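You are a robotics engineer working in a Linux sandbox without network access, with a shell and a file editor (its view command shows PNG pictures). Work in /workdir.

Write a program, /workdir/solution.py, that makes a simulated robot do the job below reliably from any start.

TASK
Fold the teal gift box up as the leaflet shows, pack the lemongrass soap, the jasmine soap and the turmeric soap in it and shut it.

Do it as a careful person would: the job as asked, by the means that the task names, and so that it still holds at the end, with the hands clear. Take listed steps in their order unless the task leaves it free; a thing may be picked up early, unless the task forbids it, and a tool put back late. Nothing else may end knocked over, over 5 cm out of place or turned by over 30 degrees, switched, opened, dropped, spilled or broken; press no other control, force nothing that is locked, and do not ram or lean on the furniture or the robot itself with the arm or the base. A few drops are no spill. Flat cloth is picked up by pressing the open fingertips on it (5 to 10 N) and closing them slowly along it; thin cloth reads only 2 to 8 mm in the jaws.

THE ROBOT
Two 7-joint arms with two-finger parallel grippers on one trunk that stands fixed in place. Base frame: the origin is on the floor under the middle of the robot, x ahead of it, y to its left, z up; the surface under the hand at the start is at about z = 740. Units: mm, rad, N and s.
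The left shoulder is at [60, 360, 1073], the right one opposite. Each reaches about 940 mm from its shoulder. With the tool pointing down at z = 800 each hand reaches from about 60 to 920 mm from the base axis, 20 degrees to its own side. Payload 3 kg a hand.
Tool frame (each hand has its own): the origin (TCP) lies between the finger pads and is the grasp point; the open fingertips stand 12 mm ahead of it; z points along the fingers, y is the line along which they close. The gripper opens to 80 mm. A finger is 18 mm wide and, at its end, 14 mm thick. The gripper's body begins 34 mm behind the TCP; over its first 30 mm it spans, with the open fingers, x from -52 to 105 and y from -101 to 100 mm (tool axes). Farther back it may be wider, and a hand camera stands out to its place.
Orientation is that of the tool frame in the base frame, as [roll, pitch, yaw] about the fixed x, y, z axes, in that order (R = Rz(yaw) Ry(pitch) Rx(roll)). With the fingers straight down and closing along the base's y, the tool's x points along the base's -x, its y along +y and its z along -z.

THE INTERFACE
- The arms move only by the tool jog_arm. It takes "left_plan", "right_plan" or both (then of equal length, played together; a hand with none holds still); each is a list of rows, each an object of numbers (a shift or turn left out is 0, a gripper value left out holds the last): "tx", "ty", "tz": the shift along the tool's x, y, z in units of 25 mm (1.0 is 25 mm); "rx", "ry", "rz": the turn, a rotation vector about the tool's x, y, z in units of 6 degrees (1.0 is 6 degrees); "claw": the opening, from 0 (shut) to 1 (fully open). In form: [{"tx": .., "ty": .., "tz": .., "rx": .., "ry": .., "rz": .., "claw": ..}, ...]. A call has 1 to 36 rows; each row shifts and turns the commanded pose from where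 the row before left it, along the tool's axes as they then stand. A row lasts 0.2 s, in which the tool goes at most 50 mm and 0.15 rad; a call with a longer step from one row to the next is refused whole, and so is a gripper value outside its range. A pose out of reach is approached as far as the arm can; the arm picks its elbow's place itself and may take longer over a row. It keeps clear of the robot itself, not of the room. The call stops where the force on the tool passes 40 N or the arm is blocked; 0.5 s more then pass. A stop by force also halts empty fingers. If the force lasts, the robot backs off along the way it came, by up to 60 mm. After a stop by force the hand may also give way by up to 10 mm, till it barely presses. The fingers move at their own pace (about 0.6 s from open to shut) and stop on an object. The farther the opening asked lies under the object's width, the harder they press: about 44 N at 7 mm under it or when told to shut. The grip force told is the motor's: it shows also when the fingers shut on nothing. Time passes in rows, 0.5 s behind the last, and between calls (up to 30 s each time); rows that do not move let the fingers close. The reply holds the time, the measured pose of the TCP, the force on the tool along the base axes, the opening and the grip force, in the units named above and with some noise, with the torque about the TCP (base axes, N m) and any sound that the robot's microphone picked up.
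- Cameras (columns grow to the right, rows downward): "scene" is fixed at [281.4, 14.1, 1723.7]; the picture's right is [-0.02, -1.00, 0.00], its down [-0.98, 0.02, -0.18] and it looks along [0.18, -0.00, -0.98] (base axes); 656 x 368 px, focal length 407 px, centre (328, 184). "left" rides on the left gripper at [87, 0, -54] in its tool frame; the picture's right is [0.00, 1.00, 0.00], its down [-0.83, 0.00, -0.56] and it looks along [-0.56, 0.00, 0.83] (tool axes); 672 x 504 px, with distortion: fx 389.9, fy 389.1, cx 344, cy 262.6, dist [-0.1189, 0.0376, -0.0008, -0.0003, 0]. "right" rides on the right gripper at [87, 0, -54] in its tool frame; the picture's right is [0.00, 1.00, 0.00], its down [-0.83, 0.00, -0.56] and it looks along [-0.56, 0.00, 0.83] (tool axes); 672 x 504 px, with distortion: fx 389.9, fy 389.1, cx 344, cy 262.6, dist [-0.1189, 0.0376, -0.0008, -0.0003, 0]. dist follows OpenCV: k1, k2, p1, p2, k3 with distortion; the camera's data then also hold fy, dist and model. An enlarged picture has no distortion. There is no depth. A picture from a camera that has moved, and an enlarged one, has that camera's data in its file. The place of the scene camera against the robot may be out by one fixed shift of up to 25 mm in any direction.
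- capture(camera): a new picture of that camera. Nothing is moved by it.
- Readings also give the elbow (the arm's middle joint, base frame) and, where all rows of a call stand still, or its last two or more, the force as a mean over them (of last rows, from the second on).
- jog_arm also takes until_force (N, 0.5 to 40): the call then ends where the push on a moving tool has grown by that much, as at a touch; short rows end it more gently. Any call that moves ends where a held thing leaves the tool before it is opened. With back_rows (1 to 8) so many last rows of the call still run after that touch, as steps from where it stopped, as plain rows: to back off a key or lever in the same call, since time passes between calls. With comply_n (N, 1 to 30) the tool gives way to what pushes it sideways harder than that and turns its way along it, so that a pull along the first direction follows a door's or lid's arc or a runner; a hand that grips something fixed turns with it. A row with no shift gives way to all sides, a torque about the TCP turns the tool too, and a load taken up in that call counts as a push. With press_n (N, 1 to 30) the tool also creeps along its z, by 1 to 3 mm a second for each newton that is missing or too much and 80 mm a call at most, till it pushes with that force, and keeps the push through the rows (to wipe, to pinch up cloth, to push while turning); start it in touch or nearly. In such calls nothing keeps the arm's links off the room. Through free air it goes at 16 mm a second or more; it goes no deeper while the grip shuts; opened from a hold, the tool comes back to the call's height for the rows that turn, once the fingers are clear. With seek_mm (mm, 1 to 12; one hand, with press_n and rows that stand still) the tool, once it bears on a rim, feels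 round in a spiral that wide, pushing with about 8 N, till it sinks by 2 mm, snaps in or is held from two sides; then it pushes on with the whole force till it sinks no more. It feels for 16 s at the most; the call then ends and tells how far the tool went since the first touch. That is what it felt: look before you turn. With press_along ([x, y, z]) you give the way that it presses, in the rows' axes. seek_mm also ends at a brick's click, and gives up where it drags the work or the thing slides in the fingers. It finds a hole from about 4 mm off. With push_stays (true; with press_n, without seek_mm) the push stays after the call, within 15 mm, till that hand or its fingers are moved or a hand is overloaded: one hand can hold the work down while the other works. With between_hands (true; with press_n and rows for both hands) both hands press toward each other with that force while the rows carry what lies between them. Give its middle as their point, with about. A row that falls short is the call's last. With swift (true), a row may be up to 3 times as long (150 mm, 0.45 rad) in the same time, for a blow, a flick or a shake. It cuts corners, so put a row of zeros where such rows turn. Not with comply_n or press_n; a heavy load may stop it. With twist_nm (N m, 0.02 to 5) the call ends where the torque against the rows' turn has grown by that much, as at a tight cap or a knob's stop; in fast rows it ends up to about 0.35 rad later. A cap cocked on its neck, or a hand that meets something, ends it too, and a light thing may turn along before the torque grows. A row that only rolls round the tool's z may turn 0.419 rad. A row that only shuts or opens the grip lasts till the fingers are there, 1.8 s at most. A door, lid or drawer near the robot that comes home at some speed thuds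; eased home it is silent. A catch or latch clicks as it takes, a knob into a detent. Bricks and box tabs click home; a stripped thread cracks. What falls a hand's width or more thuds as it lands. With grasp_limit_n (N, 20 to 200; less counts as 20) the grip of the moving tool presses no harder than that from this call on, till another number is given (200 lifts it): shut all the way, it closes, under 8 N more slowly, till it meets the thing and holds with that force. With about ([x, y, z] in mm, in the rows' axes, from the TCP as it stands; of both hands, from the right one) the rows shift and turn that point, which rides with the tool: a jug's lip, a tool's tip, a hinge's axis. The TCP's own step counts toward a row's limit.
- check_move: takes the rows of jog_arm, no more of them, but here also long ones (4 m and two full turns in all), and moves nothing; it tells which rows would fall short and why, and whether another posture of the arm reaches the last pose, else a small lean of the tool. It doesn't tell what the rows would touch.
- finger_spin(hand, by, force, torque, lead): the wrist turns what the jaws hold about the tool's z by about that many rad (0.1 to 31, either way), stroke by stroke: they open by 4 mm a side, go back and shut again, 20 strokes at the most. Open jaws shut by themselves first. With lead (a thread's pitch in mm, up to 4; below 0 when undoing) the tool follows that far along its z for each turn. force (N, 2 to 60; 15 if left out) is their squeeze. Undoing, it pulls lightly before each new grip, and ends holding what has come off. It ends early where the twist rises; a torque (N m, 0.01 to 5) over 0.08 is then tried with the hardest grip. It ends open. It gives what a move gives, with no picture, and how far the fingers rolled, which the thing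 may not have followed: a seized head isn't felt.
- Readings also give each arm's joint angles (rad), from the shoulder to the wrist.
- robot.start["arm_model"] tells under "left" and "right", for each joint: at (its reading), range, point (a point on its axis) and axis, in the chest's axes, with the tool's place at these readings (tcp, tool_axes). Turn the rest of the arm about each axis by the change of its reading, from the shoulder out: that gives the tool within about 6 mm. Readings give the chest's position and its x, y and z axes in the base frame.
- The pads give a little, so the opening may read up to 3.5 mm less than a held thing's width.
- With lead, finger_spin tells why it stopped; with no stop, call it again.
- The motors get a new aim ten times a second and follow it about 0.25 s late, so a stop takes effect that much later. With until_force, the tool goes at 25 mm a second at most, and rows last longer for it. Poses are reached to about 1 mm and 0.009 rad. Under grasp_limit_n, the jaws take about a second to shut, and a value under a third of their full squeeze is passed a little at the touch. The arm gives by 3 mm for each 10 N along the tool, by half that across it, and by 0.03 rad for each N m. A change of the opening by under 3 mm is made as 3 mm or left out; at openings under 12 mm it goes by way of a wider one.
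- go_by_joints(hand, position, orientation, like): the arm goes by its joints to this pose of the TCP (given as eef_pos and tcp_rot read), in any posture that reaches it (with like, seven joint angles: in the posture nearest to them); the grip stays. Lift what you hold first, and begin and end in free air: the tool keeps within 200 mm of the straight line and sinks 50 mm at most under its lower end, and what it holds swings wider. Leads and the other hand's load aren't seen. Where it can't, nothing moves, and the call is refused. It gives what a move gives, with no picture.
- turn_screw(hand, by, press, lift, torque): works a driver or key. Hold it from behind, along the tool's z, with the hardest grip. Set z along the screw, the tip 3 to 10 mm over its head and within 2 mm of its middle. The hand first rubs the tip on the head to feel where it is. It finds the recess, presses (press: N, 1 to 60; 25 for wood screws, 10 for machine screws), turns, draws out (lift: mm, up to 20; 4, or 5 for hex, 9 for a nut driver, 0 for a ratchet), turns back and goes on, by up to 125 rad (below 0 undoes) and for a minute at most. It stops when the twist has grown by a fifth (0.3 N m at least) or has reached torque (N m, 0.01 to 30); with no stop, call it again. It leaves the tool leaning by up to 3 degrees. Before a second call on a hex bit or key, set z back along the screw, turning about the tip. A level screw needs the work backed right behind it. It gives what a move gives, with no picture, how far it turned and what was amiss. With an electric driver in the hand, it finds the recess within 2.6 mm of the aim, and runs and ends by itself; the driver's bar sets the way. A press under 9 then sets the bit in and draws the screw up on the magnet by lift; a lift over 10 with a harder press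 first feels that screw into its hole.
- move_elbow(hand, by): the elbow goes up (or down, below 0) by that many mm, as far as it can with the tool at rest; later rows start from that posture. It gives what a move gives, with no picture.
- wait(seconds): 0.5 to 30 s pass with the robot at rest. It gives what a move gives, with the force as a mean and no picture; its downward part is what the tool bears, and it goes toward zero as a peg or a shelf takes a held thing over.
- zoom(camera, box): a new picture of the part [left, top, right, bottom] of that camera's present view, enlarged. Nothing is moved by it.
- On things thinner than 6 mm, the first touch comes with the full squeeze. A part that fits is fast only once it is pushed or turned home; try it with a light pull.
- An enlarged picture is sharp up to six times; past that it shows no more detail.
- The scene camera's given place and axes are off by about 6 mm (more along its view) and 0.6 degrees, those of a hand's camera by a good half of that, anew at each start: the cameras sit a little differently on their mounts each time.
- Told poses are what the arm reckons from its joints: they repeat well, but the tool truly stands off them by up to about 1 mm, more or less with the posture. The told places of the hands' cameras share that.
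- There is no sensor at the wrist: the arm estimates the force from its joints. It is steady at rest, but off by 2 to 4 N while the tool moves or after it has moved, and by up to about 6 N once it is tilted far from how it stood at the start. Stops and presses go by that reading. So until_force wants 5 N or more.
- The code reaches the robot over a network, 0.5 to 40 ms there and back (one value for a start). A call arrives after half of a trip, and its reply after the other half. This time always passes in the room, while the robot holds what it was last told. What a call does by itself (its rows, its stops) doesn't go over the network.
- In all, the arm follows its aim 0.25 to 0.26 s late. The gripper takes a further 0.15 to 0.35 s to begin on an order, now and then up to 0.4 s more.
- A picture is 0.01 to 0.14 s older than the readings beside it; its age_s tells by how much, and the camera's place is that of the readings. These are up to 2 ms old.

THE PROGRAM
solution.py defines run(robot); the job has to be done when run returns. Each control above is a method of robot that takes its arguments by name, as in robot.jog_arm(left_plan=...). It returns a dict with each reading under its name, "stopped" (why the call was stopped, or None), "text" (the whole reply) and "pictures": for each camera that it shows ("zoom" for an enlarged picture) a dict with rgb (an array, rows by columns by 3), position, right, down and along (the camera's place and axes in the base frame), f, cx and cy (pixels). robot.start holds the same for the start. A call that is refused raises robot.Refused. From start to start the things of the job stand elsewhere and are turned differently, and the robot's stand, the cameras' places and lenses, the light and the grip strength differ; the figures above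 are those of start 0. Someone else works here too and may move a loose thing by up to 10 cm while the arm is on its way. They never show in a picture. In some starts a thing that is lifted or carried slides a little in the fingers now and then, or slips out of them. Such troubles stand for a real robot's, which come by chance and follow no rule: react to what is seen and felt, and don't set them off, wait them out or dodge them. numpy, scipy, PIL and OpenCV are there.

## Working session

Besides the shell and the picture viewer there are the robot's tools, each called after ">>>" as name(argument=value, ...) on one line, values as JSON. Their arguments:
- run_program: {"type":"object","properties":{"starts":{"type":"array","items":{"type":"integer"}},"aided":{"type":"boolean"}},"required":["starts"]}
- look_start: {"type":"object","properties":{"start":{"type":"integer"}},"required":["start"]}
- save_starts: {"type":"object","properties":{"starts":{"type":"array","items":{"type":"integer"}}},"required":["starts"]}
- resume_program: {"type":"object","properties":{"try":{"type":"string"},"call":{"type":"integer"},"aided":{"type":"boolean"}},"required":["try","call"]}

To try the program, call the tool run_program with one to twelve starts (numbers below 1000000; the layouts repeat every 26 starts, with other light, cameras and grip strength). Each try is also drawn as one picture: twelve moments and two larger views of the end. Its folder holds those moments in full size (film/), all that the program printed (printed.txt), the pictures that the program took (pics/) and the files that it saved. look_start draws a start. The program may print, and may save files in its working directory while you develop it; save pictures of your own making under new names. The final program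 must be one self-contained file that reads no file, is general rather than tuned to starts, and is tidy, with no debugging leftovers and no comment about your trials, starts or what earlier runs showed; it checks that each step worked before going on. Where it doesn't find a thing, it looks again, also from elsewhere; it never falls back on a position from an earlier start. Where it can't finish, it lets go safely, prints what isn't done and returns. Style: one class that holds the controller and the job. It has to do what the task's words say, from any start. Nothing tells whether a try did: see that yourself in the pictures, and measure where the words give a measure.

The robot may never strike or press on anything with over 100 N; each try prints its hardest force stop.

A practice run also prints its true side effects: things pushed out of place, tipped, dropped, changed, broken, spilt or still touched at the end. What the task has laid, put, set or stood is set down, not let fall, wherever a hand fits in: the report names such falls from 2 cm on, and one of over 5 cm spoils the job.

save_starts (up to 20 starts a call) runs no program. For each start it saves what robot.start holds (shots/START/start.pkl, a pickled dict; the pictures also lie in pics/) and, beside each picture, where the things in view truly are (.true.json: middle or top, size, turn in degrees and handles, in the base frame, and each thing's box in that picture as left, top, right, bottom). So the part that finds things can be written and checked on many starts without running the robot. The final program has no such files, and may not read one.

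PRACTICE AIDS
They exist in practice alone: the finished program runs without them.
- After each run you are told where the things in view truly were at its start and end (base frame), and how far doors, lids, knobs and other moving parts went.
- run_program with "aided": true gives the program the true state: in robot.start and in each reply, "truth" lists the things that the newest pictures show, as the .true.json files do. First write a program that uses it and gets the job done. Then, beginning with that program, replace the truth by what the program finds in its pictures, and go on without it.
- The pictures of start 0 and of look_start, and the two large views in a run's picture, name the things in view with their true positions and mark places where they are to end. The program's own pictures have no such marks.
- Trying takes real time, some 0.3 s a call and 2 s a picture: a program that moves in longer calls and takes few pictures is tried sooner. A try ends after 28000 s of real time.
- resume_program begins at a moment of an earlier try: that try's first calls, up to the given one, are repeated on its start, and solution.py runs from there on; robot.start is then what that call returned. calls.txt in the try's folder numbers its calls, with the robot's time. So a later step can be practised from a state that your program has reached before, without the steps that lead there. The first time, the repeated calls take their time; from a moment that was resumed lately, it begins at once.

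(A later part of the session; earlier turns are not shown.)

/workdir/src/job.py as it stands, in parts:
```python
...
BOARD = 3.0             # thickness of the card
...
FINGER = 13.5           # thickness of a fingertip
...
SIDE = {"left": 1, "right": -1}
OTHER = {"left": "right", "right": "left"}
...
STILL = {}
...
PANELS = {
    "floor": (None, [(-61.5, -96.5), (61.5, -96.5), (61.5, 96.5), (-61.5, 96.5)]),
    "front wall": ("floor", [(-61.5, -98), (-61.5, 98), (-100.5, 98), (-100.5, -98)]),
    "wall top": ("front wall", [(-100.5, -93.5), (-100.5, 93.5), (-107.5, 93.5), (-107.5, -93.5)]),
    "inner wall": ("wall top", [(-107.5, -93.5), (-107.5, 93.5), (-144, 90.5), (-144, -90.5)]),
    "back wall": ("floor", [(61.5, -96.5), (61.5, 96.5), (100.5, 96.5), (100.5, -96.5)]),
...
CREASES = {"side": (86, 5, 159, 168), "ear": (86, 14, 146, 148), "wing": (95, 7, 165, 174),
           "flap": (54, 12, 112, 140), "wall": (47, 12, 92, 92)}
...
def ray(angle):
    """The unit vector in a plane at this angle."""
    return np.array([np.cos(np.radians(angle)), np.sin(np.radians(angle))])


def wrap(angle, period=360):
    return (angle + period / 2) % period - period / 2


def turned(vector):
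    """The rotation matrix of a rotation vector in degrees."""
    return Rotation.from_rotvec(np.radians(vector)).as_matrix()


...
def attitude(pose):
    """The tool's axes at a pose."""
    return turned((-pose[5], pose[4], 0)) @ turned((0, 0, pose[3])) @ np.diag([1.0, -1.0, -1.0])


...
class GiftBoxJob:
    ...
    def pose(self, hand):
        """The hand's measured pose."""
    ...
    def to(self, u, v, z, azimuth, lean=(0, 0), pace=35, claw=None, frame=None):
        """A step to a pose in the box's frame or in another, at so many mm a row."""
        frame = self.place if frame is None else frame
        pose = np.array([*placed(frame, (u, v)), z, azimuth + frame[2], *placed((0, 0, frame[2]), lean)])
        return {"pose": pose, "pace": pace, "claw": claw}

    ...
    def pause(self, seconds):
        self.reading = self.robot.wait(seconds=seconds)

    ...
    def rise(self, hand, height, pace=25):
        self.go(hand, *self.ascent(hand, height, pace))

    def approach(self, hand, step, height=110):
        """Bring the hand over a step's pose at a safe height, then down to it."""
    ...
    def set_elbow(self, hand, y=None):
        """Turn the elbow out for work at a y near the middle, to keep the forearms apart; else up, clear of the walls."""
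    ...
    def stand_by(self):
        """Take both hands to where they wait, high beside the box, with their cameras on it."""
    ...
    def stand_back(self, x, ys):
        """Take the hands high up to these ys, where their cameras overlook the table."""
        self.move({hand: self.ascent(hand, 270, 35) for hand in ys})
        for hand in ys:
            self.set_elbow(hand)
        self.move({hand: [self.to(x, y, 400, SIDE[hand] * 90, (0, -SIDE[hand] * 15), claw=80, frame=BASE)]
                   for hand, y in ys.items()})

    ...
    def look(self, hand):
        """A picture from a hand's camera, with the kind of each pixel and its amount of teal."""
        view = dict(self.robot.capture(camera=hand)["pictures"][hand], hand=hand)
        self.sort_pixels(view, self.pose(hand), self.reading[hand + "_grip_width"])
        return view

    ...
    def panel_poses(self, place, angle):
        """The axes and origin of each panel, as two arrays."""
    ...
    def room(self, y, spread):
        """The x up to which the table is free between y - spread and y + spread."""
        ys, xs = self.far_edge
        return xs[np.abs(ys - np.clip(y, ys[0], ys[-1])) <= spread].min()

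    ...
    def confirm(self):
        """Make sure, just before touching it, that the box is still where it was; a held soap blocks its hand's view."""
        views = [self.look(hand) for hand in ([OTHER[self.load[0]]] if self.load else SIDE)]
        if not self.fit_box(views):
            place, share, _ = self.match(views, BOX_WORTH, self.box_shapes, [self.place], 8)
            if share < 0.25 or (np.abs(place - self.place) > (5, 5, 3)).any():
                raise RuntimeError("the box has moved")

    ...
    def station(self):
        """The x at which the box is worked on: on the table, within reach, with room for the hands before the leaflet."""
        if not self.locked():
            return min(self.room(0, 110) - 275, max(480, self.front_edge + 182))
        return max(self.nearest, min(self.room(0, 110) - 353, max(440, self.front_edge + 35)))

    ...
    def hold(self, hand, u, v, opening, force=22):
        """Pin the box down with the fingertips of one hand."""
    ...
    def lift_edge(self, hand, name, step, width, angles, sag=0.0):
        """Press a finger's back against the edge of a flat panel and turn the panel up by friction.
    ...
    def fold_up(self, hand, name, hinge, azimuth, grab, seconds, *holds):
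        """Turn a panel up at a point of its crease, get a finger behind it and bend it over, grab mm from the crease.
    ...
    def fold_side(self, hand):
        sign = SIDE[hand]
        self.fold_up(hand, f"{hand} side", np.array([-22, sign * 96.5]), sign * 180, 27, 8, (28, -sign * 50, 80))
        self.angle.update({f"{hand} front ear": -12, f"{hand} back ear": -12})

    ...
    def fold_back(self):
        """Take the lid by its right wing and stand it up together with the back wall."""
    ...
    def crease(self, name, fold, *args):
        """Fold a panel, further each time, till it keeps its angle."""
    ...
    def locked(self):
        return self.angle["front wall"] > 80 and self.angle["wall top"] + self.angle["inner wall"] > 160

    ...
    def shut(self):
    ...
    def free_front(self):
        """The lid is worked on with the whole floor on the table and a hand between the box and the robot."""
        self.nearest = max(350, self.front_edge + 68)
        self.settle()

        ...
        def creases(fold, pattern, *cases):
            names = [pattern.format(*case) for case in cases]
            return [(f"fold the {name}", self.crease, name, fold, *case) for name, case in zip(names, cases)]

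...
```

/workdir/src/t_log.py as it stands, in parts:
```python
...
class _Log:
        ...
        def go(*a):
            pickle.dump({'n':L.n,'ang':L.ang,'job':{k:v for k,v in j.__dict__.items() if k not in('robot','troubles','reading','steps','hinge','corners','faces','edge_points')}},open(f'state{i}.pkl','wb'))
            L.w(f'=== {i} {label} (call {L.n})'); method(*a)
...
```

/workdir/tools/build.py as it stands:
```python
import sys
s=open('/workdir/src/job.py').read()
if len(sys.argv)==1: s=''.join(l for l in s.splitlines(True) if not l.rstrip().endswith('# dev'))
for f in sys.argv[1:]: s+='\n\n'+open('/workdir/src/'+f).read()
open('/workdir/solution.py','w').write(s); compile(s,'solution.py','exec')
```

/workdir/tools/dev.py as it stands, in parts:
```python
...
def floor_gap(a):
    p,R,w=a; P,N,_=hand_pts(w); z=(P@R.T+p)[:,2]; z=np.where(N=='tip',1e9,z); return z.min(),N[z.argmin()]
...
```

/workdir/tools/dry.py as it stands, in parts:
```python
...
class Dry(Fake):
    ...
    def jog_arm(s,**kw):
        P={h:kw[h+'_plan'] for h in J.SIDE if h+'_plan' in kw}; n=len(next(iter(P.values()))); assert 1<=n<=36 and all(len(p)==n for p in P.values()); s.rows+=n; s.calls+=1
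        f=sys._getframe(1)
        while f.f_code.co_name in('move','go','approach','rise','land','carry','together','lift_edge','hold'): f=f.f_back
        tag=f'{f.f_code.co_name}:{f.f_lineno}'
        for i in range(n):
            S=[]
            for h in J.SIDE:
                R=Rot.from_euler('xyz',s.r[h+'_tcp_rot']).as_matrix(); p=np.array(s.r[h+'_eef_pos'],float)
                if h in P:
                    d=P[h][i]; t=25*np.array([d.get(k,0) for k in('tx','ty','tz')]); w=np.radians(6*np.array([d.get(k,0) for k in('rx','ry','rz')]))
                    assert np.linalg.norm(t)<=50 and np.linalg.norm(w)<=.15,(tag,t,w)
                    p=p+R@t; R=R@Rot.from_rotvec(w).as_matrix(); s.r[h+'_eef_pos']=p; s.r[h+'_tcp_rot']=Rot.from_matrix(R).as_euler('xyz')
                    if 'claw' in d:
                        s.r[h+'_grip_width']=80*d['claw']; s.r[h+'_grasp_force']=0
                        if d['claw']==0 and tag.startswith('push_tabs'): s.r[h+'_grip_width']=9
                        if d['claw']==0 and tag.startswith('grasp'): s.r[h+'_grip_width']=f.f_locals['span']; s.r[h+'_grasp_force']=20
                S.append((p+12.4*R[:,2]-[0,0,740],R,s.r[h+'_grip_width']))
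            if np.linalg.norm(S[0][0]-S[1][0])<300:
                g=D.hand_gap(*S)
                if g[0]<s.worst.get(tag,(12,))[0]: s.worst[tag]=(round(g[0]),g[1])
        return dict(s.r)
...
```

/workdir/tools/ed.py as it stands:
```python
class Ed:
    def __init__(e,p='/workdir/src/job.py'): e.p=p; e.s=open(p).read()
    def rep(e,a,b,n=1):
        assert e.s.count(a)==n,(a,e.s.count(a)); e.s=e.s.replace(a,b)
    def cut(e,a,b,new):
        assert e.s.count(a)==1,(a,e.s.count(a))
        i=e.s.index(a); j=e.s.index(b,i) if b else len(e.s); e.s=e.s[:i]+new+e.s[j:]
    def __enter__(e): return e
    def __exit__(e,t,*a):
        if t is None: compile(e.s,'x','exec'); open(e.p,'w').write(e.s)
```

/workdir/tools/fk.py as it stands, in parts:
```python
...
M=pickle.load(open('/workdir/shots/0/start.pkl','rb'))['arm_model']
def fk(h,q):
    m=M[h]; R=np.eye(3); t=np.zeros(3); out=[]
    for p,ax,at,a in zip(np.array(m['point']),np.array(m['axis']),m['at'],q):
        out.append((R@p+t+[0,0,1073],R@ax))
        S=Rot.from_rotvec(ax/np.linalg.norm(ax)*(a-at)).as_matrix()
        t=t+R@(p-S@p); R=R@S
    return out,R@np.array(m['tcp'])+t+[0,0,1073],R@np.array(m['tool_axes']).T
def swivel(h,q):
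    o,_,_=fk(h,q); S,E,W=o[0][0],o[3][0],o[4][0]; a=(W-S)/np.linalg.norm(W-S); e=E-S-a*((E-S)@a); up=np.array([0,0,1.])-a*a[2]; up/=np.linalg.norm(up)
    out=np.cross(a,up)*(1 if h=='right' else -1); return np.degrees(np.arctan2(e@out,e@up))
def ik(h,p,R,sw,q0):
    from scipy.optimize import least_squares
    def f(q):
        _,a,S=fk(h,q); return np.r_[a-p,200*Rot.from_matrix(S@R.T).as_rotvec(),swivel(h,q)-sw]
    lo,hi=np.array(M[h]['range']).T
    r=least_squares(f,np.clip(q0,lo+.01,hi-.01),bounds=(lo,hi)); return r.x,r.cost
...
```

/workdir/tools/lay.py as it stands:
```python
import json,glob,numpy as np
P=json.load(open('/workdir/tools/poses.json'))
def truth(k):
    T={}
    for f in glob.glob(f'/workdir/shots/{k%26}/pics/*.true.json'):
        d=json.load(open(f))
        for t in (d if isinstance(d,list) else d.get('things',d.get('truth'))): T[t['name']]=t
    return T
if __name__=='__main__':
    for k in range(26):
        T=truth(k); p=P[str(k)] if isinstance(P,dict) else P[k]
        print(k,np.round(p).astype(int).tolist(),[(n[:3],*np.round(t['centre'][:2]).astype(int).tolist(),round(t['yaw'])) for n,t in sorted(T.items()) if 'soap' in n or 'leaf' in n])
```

```bash
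cd /workdir; cat > src/t_exp2.py <<'EOF'
RESUME=('085_start127',8); LAST=8
def lift_lid(self):
    def step(out, z, pace=6):
        return self.to(61.5 + out + FINGER, 30, z, 90, pace=pace)
    self.hold("right", -43, -30, 38, 26)
    table, shift = self.lift_edge("left", "flap", step, 181.5, [*np.arange(1, 10, 1.0), *range(10, 21, 2)], sag=0.0)
    self.go("left", STILL); self.look("right")
    for a in (30, 40, 50, 60, 70, 80):
        path=[]
        for b in np.arange(a-8,a+1,2):
            r = 181.5+shift-4-(b-20)*0.12
            cos, sin = ray(b)
            path.append(step(r*cos+1.5*sin, r*sin-2-max(0,b-40)*0.5, 10))
        self.go("left", *path, STILL); self.look("right")
    self.pause(5)
    self.go("left", step(100, 175, 10), step(140, 185, 10)); self.look("right")
    self.rise("right", 100)
    self.stand_by(); self.look("left"); self.look("right")
def steps(self):
    return [("x", self.prepare)]*8+[("lift", lambda: lift_lid(self))]
GiftBoxJob.steps=steps
EOF
./py tools/build.py t_log.py t_exp2.py
```

```text
(no output)
```

>>> resume_program(try="085_start127", call=239, aided=true)

```text
start 127: the program ran to its end; ended at 548 s after 9 calls; force stops 1, the hardest at 48 N; side effects: none; picture: runs/087_start127/film.png
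truly, at the start (base frame, mm): teal gift box middle [389.0, -9.0, 741.0], turned -99.0 degrees; lemongrass soap middle [386.0, 365.0, 752.0], turned -115.0 degrees; teal gift box inside top [391.0, -9.0, 743.0], turned -99.0 degrees; jasmine soap middle [497.0, 265.0, 752.0], turned 127.0 degrees; turmeric soap middle [468.0, -222.0, 752.0], turned -11.0 degrees; leaflet middle [737.0, -106.0, 873.0], turned -100.0 degrees; teal gift box right lid wing middle [531.0, -138.0, 741.0], turned to 0.0 degrees (shut 90.0, open 0.0); teal gift box lid flap middle [616.0, -44.0, 741.0], turned to 0.0 degrees (shut 90.0, open 0.0); teal gift box lid middle [545.0, -33.0, 741.0], turned to -0.0 degrees (shut 90.0, open 0.0); teal gift box right back ear middle [451.0, -136.0, 741.0], turned to 0.0 degrees (shut 90.0, open 0.0); teal gift box back wall middle [470.0, -21.0, 741.0], turned to -0.0 degrees (shut 90.0, open 0.0); teal gift box right side middle [372.0, -124.0, 741.0], turned to 0.0 degrees (shut 90.0, open 0.0); teal gift box left back ear middle [487.0, 93.0, 741.0], turned to 0.0 degrees (shut 90.0, open 0.0); teal gift box left side middle [407.0, 106.0, 741.0], turned to 0.0 degrees (shut 90.0, open 0.0); teal gift box left lid wing middle [564.0, 72.0, 741.0], turned to 0.0 degrees (shut 90.0, open 0.0); teal gift box left front ear middle [326.0, 118.0, 741.0], turned to 0.0 degrees (shut 90.0, open 0.0)
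truly, at the end (base frame, mm): teal gift box middle [286.0, -1.0, 742.0], turned -90.0 degrees; lemongrass soap middle [386.0, 365.0, 752.0], turned -115.0 degrees; teal gift box inside top [288.0, -1.0, 743.0], turned -90.0 degrees; jasmine soap middle [497.0, 265.0, 752.0], turned 127.0 degrees; turmeric soap middle [468.0, -222.0, 752.0], turned -11.0 degrees; teal gift box left side middle [287.0, 95.0, 761.0], turned to 89.3 degrees (shut 90.0, open 0.0); teal gift box left back ear middle [347.0, 73.0, 761.0], turned to 85.3 degrees (shut 90.0, open 0.0); teal gift box right side middle [286.0, -98.0, 761.0], turned to 89.6 degrees (shut 90.0, open 0.0); teal gift box right back ear middle [346.0, -76.0, 761.0], turned to 85.3 degrees (shut 90.0, open 0.0); teal gift box wall top middle [228.0, -1.0, 781.0], turned to 88.5 degrees (shut 90.0, open 0.0); teal gift box left lid wing middle [447.0, 104.0, 742.0], turned to 0.0 degrees (shut 90.0, open 0.0); teal gift box inner wall middle [232.0, -1.0, 762.0], turned to 90.4 degrees (shut 90.0, open 0.0); teal gift box front wall middle [225.0, -1.0, 761.0], turned to 89.2 degrees (shut 90.0, open 0.0); teal gift box back wall middle [368.0, -2.0, 742.0], turned to -0.3 degrees (shut 90.0, open 0.0); teal gift box right lid wing middle [446.0, -109.0, 742.0], turned to 0.1 degrees (shut 90.0, open 0.0); teal gift box lid middle [444.0, -2.0, 742.0], turned to 0.2 degrees (shut 90.0, open 0.0)
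truly, parts that move: teal gift box right lid wing turns from 90 (shut) to 0 (open) degrees: 0 at the start, 0 to 0.1 on the way, 0.1 at the end; teal gift box lid flap turns from 90 (shut) to 0 (open) degrees: 0 at the start, 0 to 0 on the way, 0 at the end; teal gift box lid turns from 90 (shut) to 0 (open) degrees: -0 at the start, -0 to 0.2 on the way, 0.2 at the end; teal gift box right back ear turns from 90 (shut) to 0 (open) degrees: 0 at the start, -41.6 to 146 on the way, 85.3 at the end; teal gift box back wall turns from 90 (shut) to 0 (open) degrees: -0 at the start, -0.3 to 0.7 on the way, -0.3 at the end; teal gift box right side turns from 90 (shut) to 0 (open) degrees: 0 at the start, 0 to 149.6 on the way, 89.6 at the end; teal gift box left back ear turns from 90 (shut) to 0 (open) degrees: 0 at the start, -39.7 to 145.5 on the way, 85.3 at the end; teal gift box left side turns from 90 (shut) to 0 (open) degrees: 0 at the start, 0 to 149.2 on the way, 89.3 at the end
Giving up: the right hand finds no footing. Not done: lift
248 calls RW0 FL0 LID0 RBE85 BW-0 RS90 LBE85 LS89 LW0 LFE90 FW89 WT88 IW90 RFE90
```

```bash
cd /workdir; cut -c1-330 runs/087_start127/log.txt
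```

```text
=== 8 lift (call 239)
240 532s approach:233<hold:987 R[-42.5 -30.1 110.5]a-90 F[-2 0 -1] w38/0 s15y360 err[-0.5 -0.3 0.1] RBE85 RS90 LBE85 LS89 LFE90 FW89 WT88 IW90 RFE90
241 533s approach:238<hold:987 R[-43.1 -29.3 75.3]a-90 F[-2 1 2] w38/0 s15y327 err[-0.4 -0.2 0.1] 
   fit [242, 243] True [(156, 157), (191, 194)] [292.4 -0.9 0.4] err[-0.2 -0.6 0.2] sp[0.5 -1.3] RFE90/90
244 535s land:245<hold:989 R[-43.8 -28.6 41.0]a-89 F[1 2 2] w38/0 s30y364 err[-0.2 -0.4 0.1]  !! ['stopped in row 7 (right hand): the force on the tool passed its limit at 48 N (the readings are from after the stop); the commanded pose is now the measured one'] STOP stopped in row 7 (right hand): the force on the tool passed its
245 538s let_go:324<run:1351 L[31.2 151.0 200.4]a90 F[-1 -2 -1] w80/0 s40y554 err[-0.4 -0.7 0.3] 
246 544s let_go:324<run:1351 R[-45.6 -140.7 178.4]a-89 F[1 3 -1] w80/0 s54y616 err[6.0 0.5 0.6] 
247 545s let_go:330<run:1351 R[-10.3 -159.1 193.5]a-89 F[-1 2 -0] w80/0 s51y601 err[6.0 0.5 0.6] 
248 548s let_go:324<run:1351 R[-10.4 -159.1 213.3]a-89 F[-2 1 -3] w80/0 s52y606 err[6.0 0.5 0.6] 
   LET GO
=== end
```

```bash
cd /workdir; sed -i 's/-43, -30, 38, 26/-50, -30, 50, 26/' src/t_exp2.py; ./py tools/build.py t_log.py t_exp2.py
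```

```text
(no output)
```

>>> resume_program(try="085_start127", call=239, aided=true)

```text
start 127: the program ran to its end; ended at 587 s after 38 calls; force stops 0; side effects: none; picture: runs/088_start127/film.png
truly, at the start (base frame, mm): teal gift box middle [389.0, -9.0, 741.0], turned -99.0 degrees; lemongrass soap middle [386.0, 365.0, 752.0], turned -115.0 degrees; teal gift box inside top [391.0, -9.0, 743.0], turned -99.0 degrees; jasmine soap middle [497.0, 265.0, 752.0], turned 127.0 degrees; turmeric soap middle [468.0, -222.0, 752.0], turned -11.0 degrees; leaflet middle [737.0, -106.0, 873.0], turned -100.0 degrees; teal gift box right lid wing middle [531.0, -138.0, 741.0], turned to 0.0 degrees (shut 90.0, open 0.0); teal gift box lid flap middle [616.0, -44.0, 741.0], turned to 0.0 degrees (shut 90.0, open 0.0); teal gift box lid middle [545.0, -33.0, 741.0], turned to -0.0 degrees (shut 90.0, open 0.0); teal gift box right back ear middle [451.0, -136.0, 741.0], turned to 0.0 degrees (shut 90.0, open 0.0); teal gift box back wall middle [470.0, -21.0, 741.0], turned to -0.0 degrees (shut 90.0, open 0.0); teal gift box right side middle [372.0, -124.0, 741.0], turned to 0.0 degrees (shut 90.0, open 0.0); teal gift box left back ear middle [487.0, 93.0, 741.0], turned to 0.0 degrees (shut 90.0, open 0.0); teal gift box left side middle [407.0, 106.0, 741.0], turned to 0.0 degrees (shut 90.0, open 0.0); teal gift box left lid wing middle [564.0, 72.0, 741.0], turned to 0.0 degrees (shut 90.0, open 0.0); teal gift box left front ear middle [326.0, 118.0, 741.0], turned to 0.0 degrees (shut 90.0, open 0.0)
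truly, at the end (base frame, mm): teal gift box middle [292.0, 0.0, 742.0], turned -89.0 degrees; lemongrass soap middle [386.0, 365.0, 752.0], turned -115.0 degrees; teal gift box inside top [294.0, 0.0, 743.0], turned -89.0 degrees; jasmine soap middle [497.0, 265.0, 752.0], turned 127.0 degrees; turmeric soap middle [468.0, -222.0, 752.0], turned -11.0 degrees; teal gift box left side middle [291.0, 97.0, 761.0], turned to 89.3 degrees (shut 90.0, open 0.0); teal gift box right side middle [293.0, -97.0, 761.0], turned to 89.6 degrees (shut 90.0, open 0.0); teal gift box left back ear middle [351.0, 75.0, 761.0], turned to 85.3 degrees (shut 90.0, open 0.0); teal gift box right back ear middle [353.0, -74.0, 761.0], turned to 85.3 degrees (shut 90.0, open 0.0); teal gift box wall top middle [234.0, -1.0, 781.0], turned to 88.5 degrees (shut 90.0, open 0.0); teal gift box left lid wing middle [450.0, 107.0, 751.0], turned to 0.0 degrees (shut 90.0, open 0.0); teal gift box right lid wing middle [452.0, -105.0, 751.0], turned to 0.1 degrees (shut 90.0, open 0.0); teal gift box inner wall middle [237.0, -1.0, 762.0], turned to 90.4 degrees (shut 90.0, open 0.0); teal gift box front wall middle [230.0, -1.0, 761.0], turned to 89.2 degrees (shut 90.0, open 0.0); teal gift box back wall middle [373.0, 1.0, 742.0], turned to -0.0 degrees (shut 90.0, open 0.0); teal gift box lid middle [449.0, 1.0, 750.0], turned to 8.8 degrees (shut 90.0, open 0.0)
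truly, parts that move: teal gift box right lid wing turns from 90 (shut) to 0 (open) degrees: 0 at the start, 0 to 0.1 on the way, 0.1 at the end; teal gift box lid flap turns from 90 (shut) to 0 (open) degrees: 0 at the start, 0 to 2.5 on the way, 1.2 at the end; teal gift box lid turns from 90 (shut) to 0 (open) degrees: -0 at the start, -0 to 35.9 on the way, 8.8 at the end; teal gift box right back ear turns from 90 (shut) to 0 (open) degrees: 0 at the start, 0 to 85.3 on the way, 85.3 at the end; teal gift box back wall turns from 90 (shut) to 0 (open) degrees: -0 at the start, -0 to 10.9 on the way, -0 at the end; teal gift box right side turns from 90 (shut) to 0 (open) degrees: 0 at the start, 0 to 89.6 on the way, 89.6 at the end; teal gift box left back ear turns from 90 (shut) to 0 (open) degrees: 0 at the start, 0 to 85.3 on the way, 85.3 at the end; teal gift box left side turns from 90 (shut) to 0 (open) degrees: 0 at the start, 0 to 89.3 on the way, 89.3 at the end
The box is folded, packed and shut.
277 calls RW0 FL1 LID9 RBE85 BW-0 RS90 LBE85 LS89 LW0 LFE90 FW89 WT88 IW90 RFE90
```

```bash
cd /workdir; cut -c1-250 runs/088_start127/log.txt
```

```text
=== 8 lift (call 239)
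240 532s approach:233<hold:987 R[-49.7 -29.0 110.1]a-89 F[-1 0 -0] w50/0 s15y358 err[-0.5 -0.3 0.1] RBE85 RS90 LBE85 LS89 LFE90 FW89 WT88 IW90 RFE90
241 534s approach:238<hold:987 R[-50.1 -29.4 75.7]a-90 F[-1 0 2] w50/0 s15y329 err[-0.5 -0.3 0.1] 
   fit [242, 243] True [(163, 169), (188, 190)] [292.5 -0.9 0.4] err[-0.2 -0.7 0.3] sp[0.5 -1.2] RFE90/90
244 539s land:245<hold:989 R[-49.7 -29.3 2.6]a-89 F[-2 -1 21] w50/0 s55y428 err[-0.1 -0.7 0.3] 
245 541s approach:233<lift_edge:1003 L[262.2 30.2 75.1]a90 F[-1 -0 -0] w0/22 s42y397 err[-0.1 -0.7 0.3] 
246 543s approach:238<lift_edge:1003 L[262.1 30.1 10.8]a90 F[-1 -1 -0] w0/22 s51y410 err[-0.1 -0.7 0.3] 
247 546s land:245<lift_edge:1004 L[262.1 30.0 0.5]a90 F[0 -1 4] w0/22 s52y412 err[-0.1 -0.7 0.3] 
248 548s lift_edge:1007<lift_lid:1453 L[257.0 31.8 0.7]a91 F[9 0 1] w0/22 s52y414 err[0.8 -1.3 -0.1] 
249 552s lift_edge:1017<lift_lid:1453 L[245.5 32.2 61.3]a90 F[6 0 0] w0/22 s52y428 err[1.1 -1.4 0.0] LID12 BW10
250 553s lift_lid:1454<<lambda>:1467 L[245.4 32.1 61.3]a90 F[6 0 -0] w0/22 s52y428 err[1.1 -1.4 0.0] 
252 555s lift_lid:1461<<lambda>:1467 L[231.9 31.9 87.7]a91 F[6 2 1] w0/22 s52y435 err[1.1 -1.4 0.0] FL2 LID22
254 557s lift_lid:1461<<lambda>:1467 L[212.2 31.4 111.1]a91 F[5 2 1] w0/22 s52y442 err[1.1 -1.4 0.0] LID36
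256 559s lift_lid:1461<<lambda>:1467 L[187.6 29.9 126.9]a91 F[1 0 -2] w0/22 s51y447 err[1.0 -1.4 0.0] LID9 BW0
258 560s lift_lid:1461<<lambda>:1467 L[162.7 29.9 138.4]a91 F[1 1 -2] w0/22 s51y453 err[1.0 -1.4 0.0] 
260 562s lift_lid:1461<<lambda>:1467 L[135.2 30.0 144.6]a91 F[-0 0 -1] w0/22 s50y457 err[1.0 -1.4 0.0] 
262 564s lift_lid:1461<<lambda>:1467 L[106.1 29.9 146.3]a91 F[0 -0 0] w0/22 s49y459 err[1.0 -1.4 0.0] 
264 570s lift_lid:1462<<lambda>:1467 L[106.1 29.8 146.3]a91 F[0 -0 0] w0/22 s49y459 R[-50.3 -28.9 2.7]a-89 F[-3 0 21] w50/0 s55y428 err[0.9 -1.4 0.0] 
265 573s lift_lid:1463<<lambda>:1467 L[214.6 30.2 184.4]a90 F[-2 1 -1] w0/22 s51y449 err[0.9 -1.4 0.0] 
267 575s rise:228<lift_lid:1464 R[-49.9 -29.6 100.2]a-89 F[-1 3 0] w50/0 s53y472 err[0.2 -0.6 -0.2] 
268 576s approach:233<stand_by:295 L[30.8 124.5 180.1]a90 F[0 -1 1] w80/0 s52y565 err[0.2 -0.6 -0.2] 
269 578s rise:228<set_elbow:271 L[30.7 124.2 270.7]a90 F[-1 0 -1] w80/0 s56y585 err[0.2 -0.6 -0.2] 
270 579s set_elbow:283<stand_by:296 L[30.4 124.6 270.6]a90 F[-0 -1 -1] w80/0 s42y558 R[-50.0 -29.7 100.3]a-89 F[-2 1 1] w50/0 s53y473 err[0.2 -0.6 -0.2] 
271 580s stand_by:298<lift_lid:1465 L[31.1 125.1 180.4]a90 F[-0 -1 1] w80/0 s34y513 err[0.2 -0.6 -0.2] 
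272 583s approach:233<stand_by:295 R[29.1 -124.5 180.5]a-90 F[-2 2 -1] w80/0 s59y580 err[0.3 -0.6 -0.2] 
273 585s rise:228<set_elbow:271 R[29.1 -125.0 270.7]a-90 F[-1 2 -0] w80/0 s62y593 err[0.2 -0.6 -0.2] 
274 586s set_elbow:283<stand_by:296 L[30.9 125.4 180.4]a90 F[-1 -0 1] w80/0 s34y513 R[28.8 -124.4 270.2]a-90 F[0 3 0] w80/0 s42y559 err[0.2 -0.6 -0.2] 
275 587s stand_by:298<lift_lid:1465 R[29.6 -125.2 180.6]a-90 F[1 -0 1] w80/0 s35y515 err[0.3 -0.6 -0.2] 
=== end
```

```bash
cd /workdir; for f in runs/0[6-8]*_start*/log.txt; do k=${f##*start}; k=${k%%/*}; l=$(grep -m1 "table edge" $f); [ -n "$l" ] && echo "$((k%26)) $l"; done | sort -n | uniq | awk '!s[$1]++'; ./py - <<'EOF'
import fk,numpy as np
print(np.round(fk.M['left']['range'],2).tolist())
o,p,R=fk.fk('left',fk.M['left']['at']); print([a.round().tolist() for a,b in o],p)
from lay import truth
for k in range(26):
    t=truth(k).get('leaflet'); print(k,t and (np.round(t['centre']).tolist(),t.get('size'),t['yaw']),end='; ')
EOF
sed -n 60,200p tools/dev.py | grep -n -A16 "def hand_gap\|^BOX\|def hand_"
```

```text
0    table edge 248.0 room 712.0 680.0 668.0
1    table edge 296.0 room 772.0 756.0 752.0
2    table edge 244.0 room 672.0 672.0 672.0
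3    table edge 196.0 room 708.0 708.0 708.0
4    table edge 296.0 room 796.0 796.0 796.0
5    table edge 196.0 room 672.0 656.0 656.0
6    table edge 196.0 room 692.0 692.0 692.0
7    table edge 244.0 room 720.0 684.0 648.0
8    table edge 292.0 room 748.0 748.0 696.0
9    table edge 340.0 room 860.0 856.0 856.0
10    table edge 192.0 room 700.0 700.0 596.0
11    table edge 236.0 room 736.0 732.0 728.0
12    table edge 296.0 room 752.0 752.0 752.0
13    table edge 240.0 room 712.0 708.0 708.0
14    table edge 188.0 room 676.0 648.0 636.0
15    table edge 192.0 room 668.0 660.0 656.0
16    table edge 288.0 room 800.0 800.0 800.0
17    table edge 292.0 room 792.0 776.0 776.0
19    table edge 240.0 room 712.0 708.0 704.0
21    table edge 292.0 room 796.0 780.0 772.0
22    table edge 196.0 room 692.0 692.0 692.0
23    table edge 188.0 room 640.0 632.0 608.0
24    table edge 288.0 room 776.0 776.0 776.0
25    table edge 440.0 room 952.0 952.0 952.0
[[-2.86, 2.86], [-1.73, 1.73], [-2.86, 2.86], [0.1, 3.04], [-2.86, 2.86], [-0.58, 3.12], [-3.65, 2.08]]
[[60.0, 360.0, 1073.0], [60.0, 360.0, 1073.0], [20.0, 356.0, 1386.0], [102.0, 364.0, 1397.0], [456.0, 400.0, 1231.0], [456.0, 400.0, 1231.0], [543.0, 409.0, 1124.0]] [ 543.   408.9 1023.7]
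0 None; 1 None; 2 None; 3 ([799.0, 70.0, 873.0], [420.0, 193.0, 265.0], -90.0); 4 ([894.0, -121.0, 873.0], [420.0, 193.0, 265.0], -89.0); 5 ([777.0, 6.0, 873.0], [420.0, 193.0, 265.0], -99.0); 6 None; 7 None; 8 None; 9 None; 10 None; 11 None; 12 None; 13 ([802.0, 16.0, 873.0], [420.0, 193.0, 265.0], -92.0); 14 ([765.0, 110.0, 873.0], [420.0, 193.0, 265.0], -77.0); 15 ([759.0, 90.0, 873.0], [420.0, 193.0, 265.0], -87.0); 16 ([891.0, -106.0, 873.0], [420.0, 193.0, 265.0], -91.0); 17 None; 18 ([814.0, -15.0, 873.0], [420.0, 193.0, 265.0], -91.0); 19 ([804.0, -170.0, 873.0], [420.0, 193.0, 265.0], -92.0); 20 ([835.0, -151.0, 873.0], [420.0, 193.0, 265.0], -91.0); 21 None; 22 ([786.0, 66.0, 873.0], [420.0, 193.0, 265.0], -90.0); 23 ([737.0, -106.0, 873.0], [420.0, 193.0, 265.0], -100.0); 24 ([872.0, -81.0, 873.0], [420.0, 193.0, 265.0], -89.0); 25 None; 39:def hand_boxes(w):
40-    g=w/2
41-    B=[('body',(-19,-101,46),(19,101,112)),('flange',(-32,-32,98),(32,32,115)),('bump',(-53,-17,55),(-30,17,92)),
42-       ('cam',(74,-15,62),(106,15,94)),('stalk',(30,-5,80),(78,5,108)),('l7',(-40,-40,112),(40,40,260)),('l7b',(-25,-90,122),(25,0,170))]
43-    for sg in (1,-1):
44-        a,b=sorted((sg*g,sg*(g+13.5))); B.append(('tip',(-8.8,a,0),(8.8,b,18)))
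45-        a,b=sorted((sg*(g+6),sg*(g+19))); B.append(('fin',(-10,a,19),(10,b,28)))
46-        a,b=sorted((sg*(g+10),sg*(g+25))); B.append(('fin',(-11,a,28),(11,b,46)))
47-    return B
48-def box_pts(lo,hi,st=8):
49-    ax=[np.linspace(l,h,max(2,int(np.ceil((h-l)/st))+1)) for l,h in zip(lo,hi)]
50-    G=np.stack(np.meshgrid(*ax,indexing='ij'),-1).reshape(-1,3)
51-    k=((G==np.array(lo))|(G==np.array(hi))).sum(1)>=2
52-    return G[k]
53-_c={}
54:def hand_pts(w):
55-    w=round(w)
56-    if w not in _c:
57-        B=hand_boxes(w); P=[box_pts(l,h) for n,l,h in B]
58-        _c[w]=(np.vstack(P)*[1,1,-1],np.concatenate([[n]*len(p) for (n,_,_),p in zip(B,P)]),B)
59-    return _c[w]
60:def hand_gap(a,b):
61-    best=(1e9,'')
62-    for (p,R,w),(q,S,x) in ((a,b),(b,a)):
63-        P,N,_=hand_pts(w); L=((P@R.T+p-q)@S)*[1,1,-1]
64-        for n,lo,hi in hand_pts(x)[2]:
65-            e=np.maximum(np.array(lo)-L,L-np.array(hi)); dd=np.linalg.norm(np.maximum(e,0),axis=1)+np.minimum(e.max(1),0); i=dd.argmin()
66-            if dd[i]<best[0]: best=(dd[i],N[i]+'/'+n)
67-    return best
68-def floor_gap(a):
69-    p,R,w=a; P,N,_=hand_pts(w); z=(P@R.T+p)[:,2]; z=np.where(N=='tip',1e9,z); return z.min(),N[z.argmin()]
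70-_go=Dev.go
71-def go(s,left=None,right=None,step=35,**kw):
72-    P={h:s.plan(h,w,step) if w else [(*s.cmd[h],None)] for h,w in (('left',left),('right',right))}
73-    w={h:s.r[h+'_grip_width'] for h in P}; worst=(1e9,''); fl=(1e9,'')
74-    for i in range(max(map(len,P.values()))):
75-        S=[]
76-        for h in P:
```

```bash
cd /workdir; cat > tools/iktest.py <<'EOF'
from off import *
import fk as FK, dev as D
from scipy.spatial.transform import Rotation as Rot
from scipy.optimize import least_squares
lo,hi=np.array(FK.M['left']['range']).T
def track(h,path,sw):
    """path: list of (tip, R); returns the worst joint margin, joint, worst miss, lowest elbow"""
    lo,hi=np.array(FK.M[h]['range']).T
    best=None
    p,R=path[0]; tcp=p-12.4*R[:,2]+(0,0,740)
    for q7 in (-3,-1.5,0,1.5):
        q0=np.array(FK.M[h]['at'],float); q0[6]=q7
        q,c=FK.ik(h,tcp,R,sw,q0)
        if best is None or c<best[1]-1e-3: best=(q,c)
    q=best[0]; worst=(9,0); miss=0; sws=[]
    for p,R in path:
        tcp=p-12.4*R[:,2]+(0,0,740); q0=q
        def f(x):
            _,a,S=FK.fk(h,x); m=np.minimum(x-lo,hi-x)
            return np.r_[a-tcp,200*Rot.from_matrix(S@R.T).as_rotvec(),0.5*(x-q0),3*np.maximum(0.25-m,0)]
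        r=least_squares(f,np.clip(q,lo+.001,hi-.001),bounds=(lo,hi)); q=r.x; miss=max(miss,np.linalg.norm(r.fun[:6]))
        m=np.minimum(q-lo,hi-q); worst=min(worst,(round(m.min(),2),int(m.argmin())+1)); sws.append(round(FK.swivel(h,q)))
    return worst,round(miss,1),(sws[0],sws[-1]),q.round(1)
def lowest(path,w=3):
    return min((round(a),n) for a,n in (D.floor_gap((p,R,w)) for p,R in path))
if __name__=='__main__':
  for tau,cam in ((0,1),(15,1),(30,1),(30,-1),(45,-1)):
    for xc in (300,400,465):
      for sw in (0,45):
        path=[]
        for phi in range(0,91,10):
            T=Rot.from_euler('y',phi,degrees=True).as_matrix()
            R=T@Rot.from_euler('x',-tau,degrees=True).as_matrix()@J.attitude([0,0,0,90*cam,0,0])
            path.append((T@[-120.5,55,26.5]+(xc,0,1.5),R))
        print(tau,cam,xc,sw,track('left',path,sw),lowest(path))
EOF
./py tools/iktest.py
```

```text
0 1 300 0 ((np.float64(0.13), 4), np.float64(0.0), (0, -1), array([ 0.5,  0.8, -0. ,  1.8,  0.6,  2.1, -1.3])) (21, np.str_('body'))
0 1 300 45 ((np.float64(0.24), 2), np.float64(0.0), (45, 72), array([-0.5,  1.5,  1.1,  1.8, -0.1,  1.8, -0.5])) (21, np.str_('body'))
0 1 400 0 ((np.float64(0.27), 4), np.float64(0.0), (0, 6), array([ 0.3,  1.1,  0.1,  1.3,  0.5,  2.2, -1.1])) (21, np.str_('body'))
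0 1 400 45 ((np.float64(0.24), 2), np.float64(0.0), (45, 65), array([-0.3,  1.5,  1.1,  1.4, -0.1,  2.1, -0.5])) (21, np.str_('body'))
0 1 465 0 ((np.float64(0.36), 2), np.float64(0.0), (0, 13), array([ 0.3,  1.4,  0.2,  0.8,  0.5,  2.5, -0.9])) (21, np.str_('body'))
0 1 465 45 ((np.float64(0.21), 2), np.float64(0.0), (45, 52), array([ 0. ,  1.5,  0.9,  0.8,  0.1,  2.4, -0.6])) (21, np.str_('body'))
15 1 300 0 ((np.float64(0.21), 4), np.float64(0.0), (0, -11), array([ 0.7,  0.8, -0.3,  1.9,  0.9,  2. , -1.3])) (21, np.str_('body'))
15 1 300 45 ((np.float64(0.09), 6), np.float64(0.0), (29, 29), array([-0.2,  0.9,  0.7,  2. ,  0.5,  1.7, -1. ])) (21, np.str_('body'))
15 1 400 0 ((np.float64(0.34), 4), np.float64(0.0), (0, -10), array([ 0.5,  1. , -0.2,  1.5,  0.8,  2.2, -1.2])) (21, np.str_('body'))
15 1 400 45 ((np.float64(0.22), 6), np.float64(0.0), (30, 22), array([-0. ,  1. ,  0.4,  1.6,  0.5,  1.9, -0.9])) (21, np.str_('body'))
15 1 465 0 ((np.float64(0.46), 4), np.float64(0.0), (0, -6), array([ 0.4,  1.1, -0.1,  1.1,  0.8,  2.3, -1.1])) (21, np.str_('body'))
15 1 465 45 ((np.float64(0.0), 6), np.float64(234.9), (32, 76), array([-0.7,  1.5,  1.2,  1.9,  2.9, -0.6, -3.4])) (21, np.str_('body'))
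30 1 300 0 ((np.float64(0.18), 4), np.float64(0.0), (0, -9), array([ 0.6,  0.7, -0.2,  2.1,  1. ,  1.9, -1.3])) (21, np.str_('body'))
30 1 300 45 ((np.float64(0.12), 5), np.float64(0.0), (7, 10), array([ 0.1,  0.7,  0.3,  2.1,  0.8,  1.7, -1.2])) (21, np.str_('body'))
30 1 400 0 ((np.float64(0.34), 4), np.float64(0.0), (0, -7), array([ 0.4,  0.8, -0.2,  1.7,  1. ,  2. , -1.2])) (21, np.str_('body'))
30 1 400 45 ((np.float64(0.0), 6), np.float64(169.4), (19, 82), array([-0.8,  1.6,  1.2,  2. ,  2.9, -0.6, -3.3])) (21, np.str_('body'))
30 1 465 0 ((np.float64(0.46), 4), np.float64(0.0), (0, -6), array([ 0.3,  1. , -0.1,  1.4,  1. ,  2.1, -1.1])) (21, np.str_('body'))
30 1 465 45 ((np.float64(0.21), 6), np.float64(0.0), (43, 37), array([-0.3,  1.2,  0.7,  1.5,  0.5,  1.8, -0.8])) (21, np.str_('body'))
30 -1 300 0 ((np.float64(0.18), 4), np.float64(0.0), (0, -9), array([ 0.6,  0.7, -0.2,  2.1,  1. ,  1.9,  1.8])) (21, np.str_('body'))
30 -1 300 45 ((np.float64(0.12), 5), np.float64(0.0), (7, 1), array([0.3, 0.7, 0. , 2.1, 0.9, 1.8, 1.9])) (21, np.str_('body'))
30 -1 400 0 ((np.float64(0.19), 7), np.float64(0.0), (0, -18), array([ 0.6,  0.9, -0.4,  1.7,  1.1,  2.1,  1.9])) (21, np.str_('body'))
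30 -1 400 45 ((np.float64(0.0), 5), np.float64(169.4), (21, 82), array([-0.8,  1.6,  1.2,  2. ,  2.9, -0.6, -0.2])) (21, np.str_('body'))
30 -1 465 0 ((np.float64(0.0), 6), np.float64(191.0), (9, 65), array([-0.6,  1.4,  1. ,  1.9, -2.9, -0.6, -0.7])) (21, np.str_('body'))
30 -1 465 45 ((np.float64(0.0), 6), np.float64(191.0), (29, 82), array([-0.7,  1.6,  1.3,  1.9,  2.9, -0.6, -0.2])) (21, np.str_('body'))
45 -1 300 0 ((np.float64(0.13), 4), np.float64(0.0), (1, -5), array([ 0.5,  0.6, -0.2,  2.3,  1.2,  1.8,  1.8])) (21, np.str_('body'))
45 -1 300 45 ((np.float64(0.0), 6), np.float64(92.3), (24, 88), array([-0.9,  1.7,  1.2,  2.2,  2.9, -0.6, -0.2])) (21, np.str_('body'))
45 -1 400 0 ((np.float64(0.18), 7), np.float64(0.0), (0, -13), array([ 0.6,  0.8, -0.3,  1.9,  1.2,  2. ,  1.9])) (21, np.str_('body'))
45 -1 400 45 ((np.float64(0.0), 6), np.float64(125.2), (40, 87), array([-0.8,  1.7,  1.3,  2. ,  2.9, -0.6, -0.2])) (21, np.str_('body'))
45 -1 465 0 ((np.float64(0.1), 7), np.float64(0.0), (0, -23), array([ 0.6,  0.9, -0.5,  1.7,  1.3,  2.1,  2. ])) (21, np.str_('body'))
45 -1 465 45 ((np.float64(0.0), 6), np.float64(145.8), (45, 87), array([-0.8,  1.7,  1.3,  1.9,  2.9, -0.6, -0.1])) (21, np.str_('body'))
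```

```bash
cd /workdir; ./py - <<'EOF'
from ed import Ed
with Ed() as e:
    e.rep('''def on_lid(wall''','''def pose_of(hand, tip, axes):
    """The pose that has the fingertips at a point and the tool along these axes."""
    tilt = np.degrees(np.arccos(np.clip(-axes[2, 2], -1, 1)))
    lean = -tilt * axes[:2, 2] / max(np.hypot(*axes[:2, 2]), 1e-9)
    across = turned((lean[1], -lean[0], 0)) @ axes[:, 0]
    middle = 135 * SIDE[hand]
    return np.array([*tip, middle + wrap(np.degrees(np.arctan2(across[1], across[0])) - middle), *lean])


def on_lid(wall''')
    e.cut('''        tilt = np.degrees(np.arccos(np.clip(-axes[2, 2], -1, 1)))
        lean''','''
    def to(self''','''        return pose_of(hand, tip, axes)
''')
    e.rep('''        self.nearest = 0                                      # the least x at which the box can be worked on
''','')
    e.rep('''{**dict.fromkeys(PANELS, 2.5), "flap": 4.5}    # how far''','''dict.fromkeys(PANELS, 2.5)             # how far''')
    e.cut('''        if not self.locked():
            return min(self.room(0, 110) - 275''','''
    def next_place''','''        if not self.lid_up():
            return min(self.room(0, 110) - 275, max(480, self.front_edge + 182))
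        return min(self.room(0, 110) - 290, max(440, self.front_edge + 68))
''')
    e.rep('''        def step(z):
            return self.to(u, v, z, SIDE[hand] * 90, (0, SIDE[hand] * 8), claw=opening)

        if self.aim[hand][2] < 10:      # it only shifts its hold
            self.approach(hand, step(15), height=15)
        else:
            self.approach(hand, step(75))
            self.confirm()
''','''        azimuth = SIDE[hand] * (135 if self.lid_up() else 90)

        def step(z):
            return self.to(u, v, z, azimuth, 8 * ray(azimuth), claw=opening)

        self.approach(hand, step(75))
        self.confirm()
''')
    e.cut('''    def fold_up(self''','''    def fold_ear''','''    def fold_side(self, hand):
        """Turn a side up, get a finger behind it and bend it over."""
        sign, name, final, width, grab, shift = SIDE[hand], f"{hand} side", self.bend["side"], 39, 27, 0

        def step(out, z, pace=6):
            return self.to(-22, sign * (96.5 + out + shift + FINGER), z, sign * 180, pace=pace)

        def behind(angle):
            cos, sin = ray(angle)
            if angle <= 90:
                return step(width * cos + 1.5 * sin - 2.5 * cos ** 2,
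                            max(table + 1.5, 1.5 * (1 - cos) + width * (sin - 1) + grab))
            return step(grab * cos + 1.5 * sin, 1.5 * (1 - cos) + grab * sin)

        self.hold(OTHER[hand], 28, -sign * 50, 80)
        table, shift = self.lift_edge(hand, name, step, width, range(4, 41, 4) if self.angle[name] < 10 else ())
        self.go(hand, step(width + 5, max(table + 2, self.pose(hand)[2] - 4)), step(width + 5, table + 1.5), STILL)
        self.go(hand, *map(behind, np.arange(15, final, 6)), behind(final), STILL, STILL)
        self.pause(8)
        self.go(hand, *map(behind, np.arange(final, 90, -12)), step(16, grab + 2, 8), step(24, 60, 15))
        self.angle.update({f"{hand} front ear": -12, f"{hand} back ear": -12})

''')
    e.cut('''    def fold_wing(self''','''    def crease(self''','''    def fold_back(self):
        """Stand the back wall up by tipping the tray on end, while the table keeps the lid flat."""
        final, start = self.bend["wall"], self.place
        tipped = np.array([min(self.room(0, 110) - 362, max(340, self.front_edge - 38)), 0, 0])

        def at(angle, place, z=22, pace=12):
            u, z = (61.5, BOARD / 2) + 120 * ray(180 - angle) + (z - BOARD / 2) * ray(90 - angle)
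            frame = place + min(angle / 60, 1) * (tipped - place)
            return self.to(u, 0, z, 90, (angle, 0), pace=pace, frame=frame)

        self.stand_back(self.station() + 130, {"right": -260})
        self.set_elbow("left")
        self.approach("left", {**at(0, start, 90), "claw": 26}, height=170)
        self.confirm()
        start = self.place
        self.go("left", at(0, start, 55), at(0, start, pace=6), {"claw": 17}, {"claw": 0}, STILL)
        self.go("left", *(at(angle, start) for angle in np.linspace(4, final, 23)), STILL)
        self.pause(20)
        self.angle["back wall"] = CREASES["wall"][0]
        self.place = np.array([self.station(), 0, 0])
        self.go("left", *(at(angle, self.place) for angle in np.linspace(final, 0, 16)), STILL, {"claw": 26},
                at(0, self.place, 90))

    def lid_up(self):
        return self.angle["back wall"] > 15

    def astride(self, hand, name, point, angle, back=0, pace=8, claw=None):
        """A step that sets the fingers on either side of a point of a panel at this angle, or so far back from there.

        The hand lies in the panel's plane and comes slantwise from its own side.
        """
        poses = self.panel_poses(self.place, {**self.angle, name: angle})
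        axes, origin = (part[list(PANELS).index(name)] for part in poses)
        tool = axes @ turned((0, 0, SIDE[hand] * 45)) @ attitude((0, 0, 0, SIDE[hand] * 90, 90, 0))
        return {"pose": pose_of(hand, axes @ point + origin - back * tool[:, 2], tool), "pace": pace, "claw": claw}

    def twist(self, hand, name, point, final):
        """Pinch a panel of the raised lid at a point and swing it round its crease."""
        def at(angle, back=0, **options):
            return self.astride(hand, name, (*point, BOARD / 2), angle, back, **options)

        first = self.angle[name]
        self.approach(hand, at(first, 45, claw=36), height=210)
        self.go(hand, at(first), {"claw": 0}, STILL)
        self.go(hand, *map(at, np.arange(first + 7, final, 7)), at(final), STILL)
        self.pause(3)
        self.go(hand, *map(at, np.arange(final - 7, final / 2, -7)), {"claw": 30}, STILL, at(final / 2, 50))

    def fold_wing(self, hand):
        """Bend a wing half way, push it over with one finger while the other slides behind the lid, and squeeze it."""
        sign, name = SIDE[hand], f"{hand} wing"

        def at(v, pace, claw=None):
            return self.astride(hand, "lid", (178, sign * v, 7), self.angle["lid"], pace=pace, claw=claw)

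        self.hold(OTHER[hand], -5, -sign * 35, 60, 26)
        if self.angle[name] < 60:
            self.twist(hand, name, (181, sign * 105), 100)
            self.go(hand, at(145, 20, 22))
        else:
            self.approach(hand, at(145, 20, 22), height=210)
        self.go(hand, at(120, 8), at(110, 3), STILL)  # dev
        self.go(hand, at(100, 3), STILL)  # dev
        self.go(hand, at(90, 3), STILL)  # dev
        self.go(hand, at(120, 8) if 0 else STILL, at(79, 3), STILL)
        self.go(hand, {"claw": 3 + 20 * np.tan(np.radians(180 - self.bend["wing"]))}, STILL, STILL)
        self.pause(8)
        self.go(hand, {"claw": 24}, STILL, at(105, 3), at(150, 15))

    def fold_flap(self):
        """Crease the flap only lightly: its spring against the front wall is what keeps the lid shut."""
        self.hold("right", -5, -35, 60, 26)
        self.twist("left", "flap", (229, 15), self.bend["flap"])

''')
    e.cut('''    def free_front(self''','''    def steps(self''','')
    e.rep('''                *creases(self.fold_wing, "{} wing", *hands),
                *creases(self.fold_flap, "flap", ()),
                ("make room for the lid", self.free_front),
                *creases(self.fold_back, "back wall", ()),
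''','''                *creases(self.fold_back, "back wall", ()),
                *creases(self.fold_wing, "{} wing", *hands),
                *creases(self.fold_flap, "flap", ()),
''')
    e.rep('''"wing": (95, 7, 165, 174),
           "flap": (54, 12, 112, 140), "wall": (47, 12, 92, 92)}''','''"wing": (95, 7, 160, 174),
           "flap": (54, 12, 104, 108), "wall": (47, 7, 92, 92)}''')
EOF
echo "RESUME=('085_start127',8); LAST=11" > src/t_exp2.py; ./py tools/build.py t_log.py t_exp2.py
sed -i "s/f.f_code.co_name in('move','go','approach','rise','land','carry','together','lift_edge','hold')/f.f_code.co_name in('move','go','approach','rise','land','carry','together','lift_edge','hold')/" tools/dry.py; ./py tools/dry.py 23 188; ./py -c "
import job as J; print(J.attitude((0,0,0,90,90,0)).round(2))
" 2>&1 | tail -3
```

```text
slide_box [373.   0.   0.] 
The box is folded, packed and shut.
2554 253 {'fold_side:1040': (7, 'l7/body'), 'fold_side:1042': (7, 'l7/body'), 'fold_ear:1056': (8, 'body/bump'), 'close_lid:1326': (8, 'bump/body'), 'close_lid:1327': (8, 'bump/body')}
    import job as J; print(J.attitude((0,0,0,90,90,0)).round(2))
    ^^^^^^^^^^^^^^^
ModuleNotFoundError: No module named 'job'
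```

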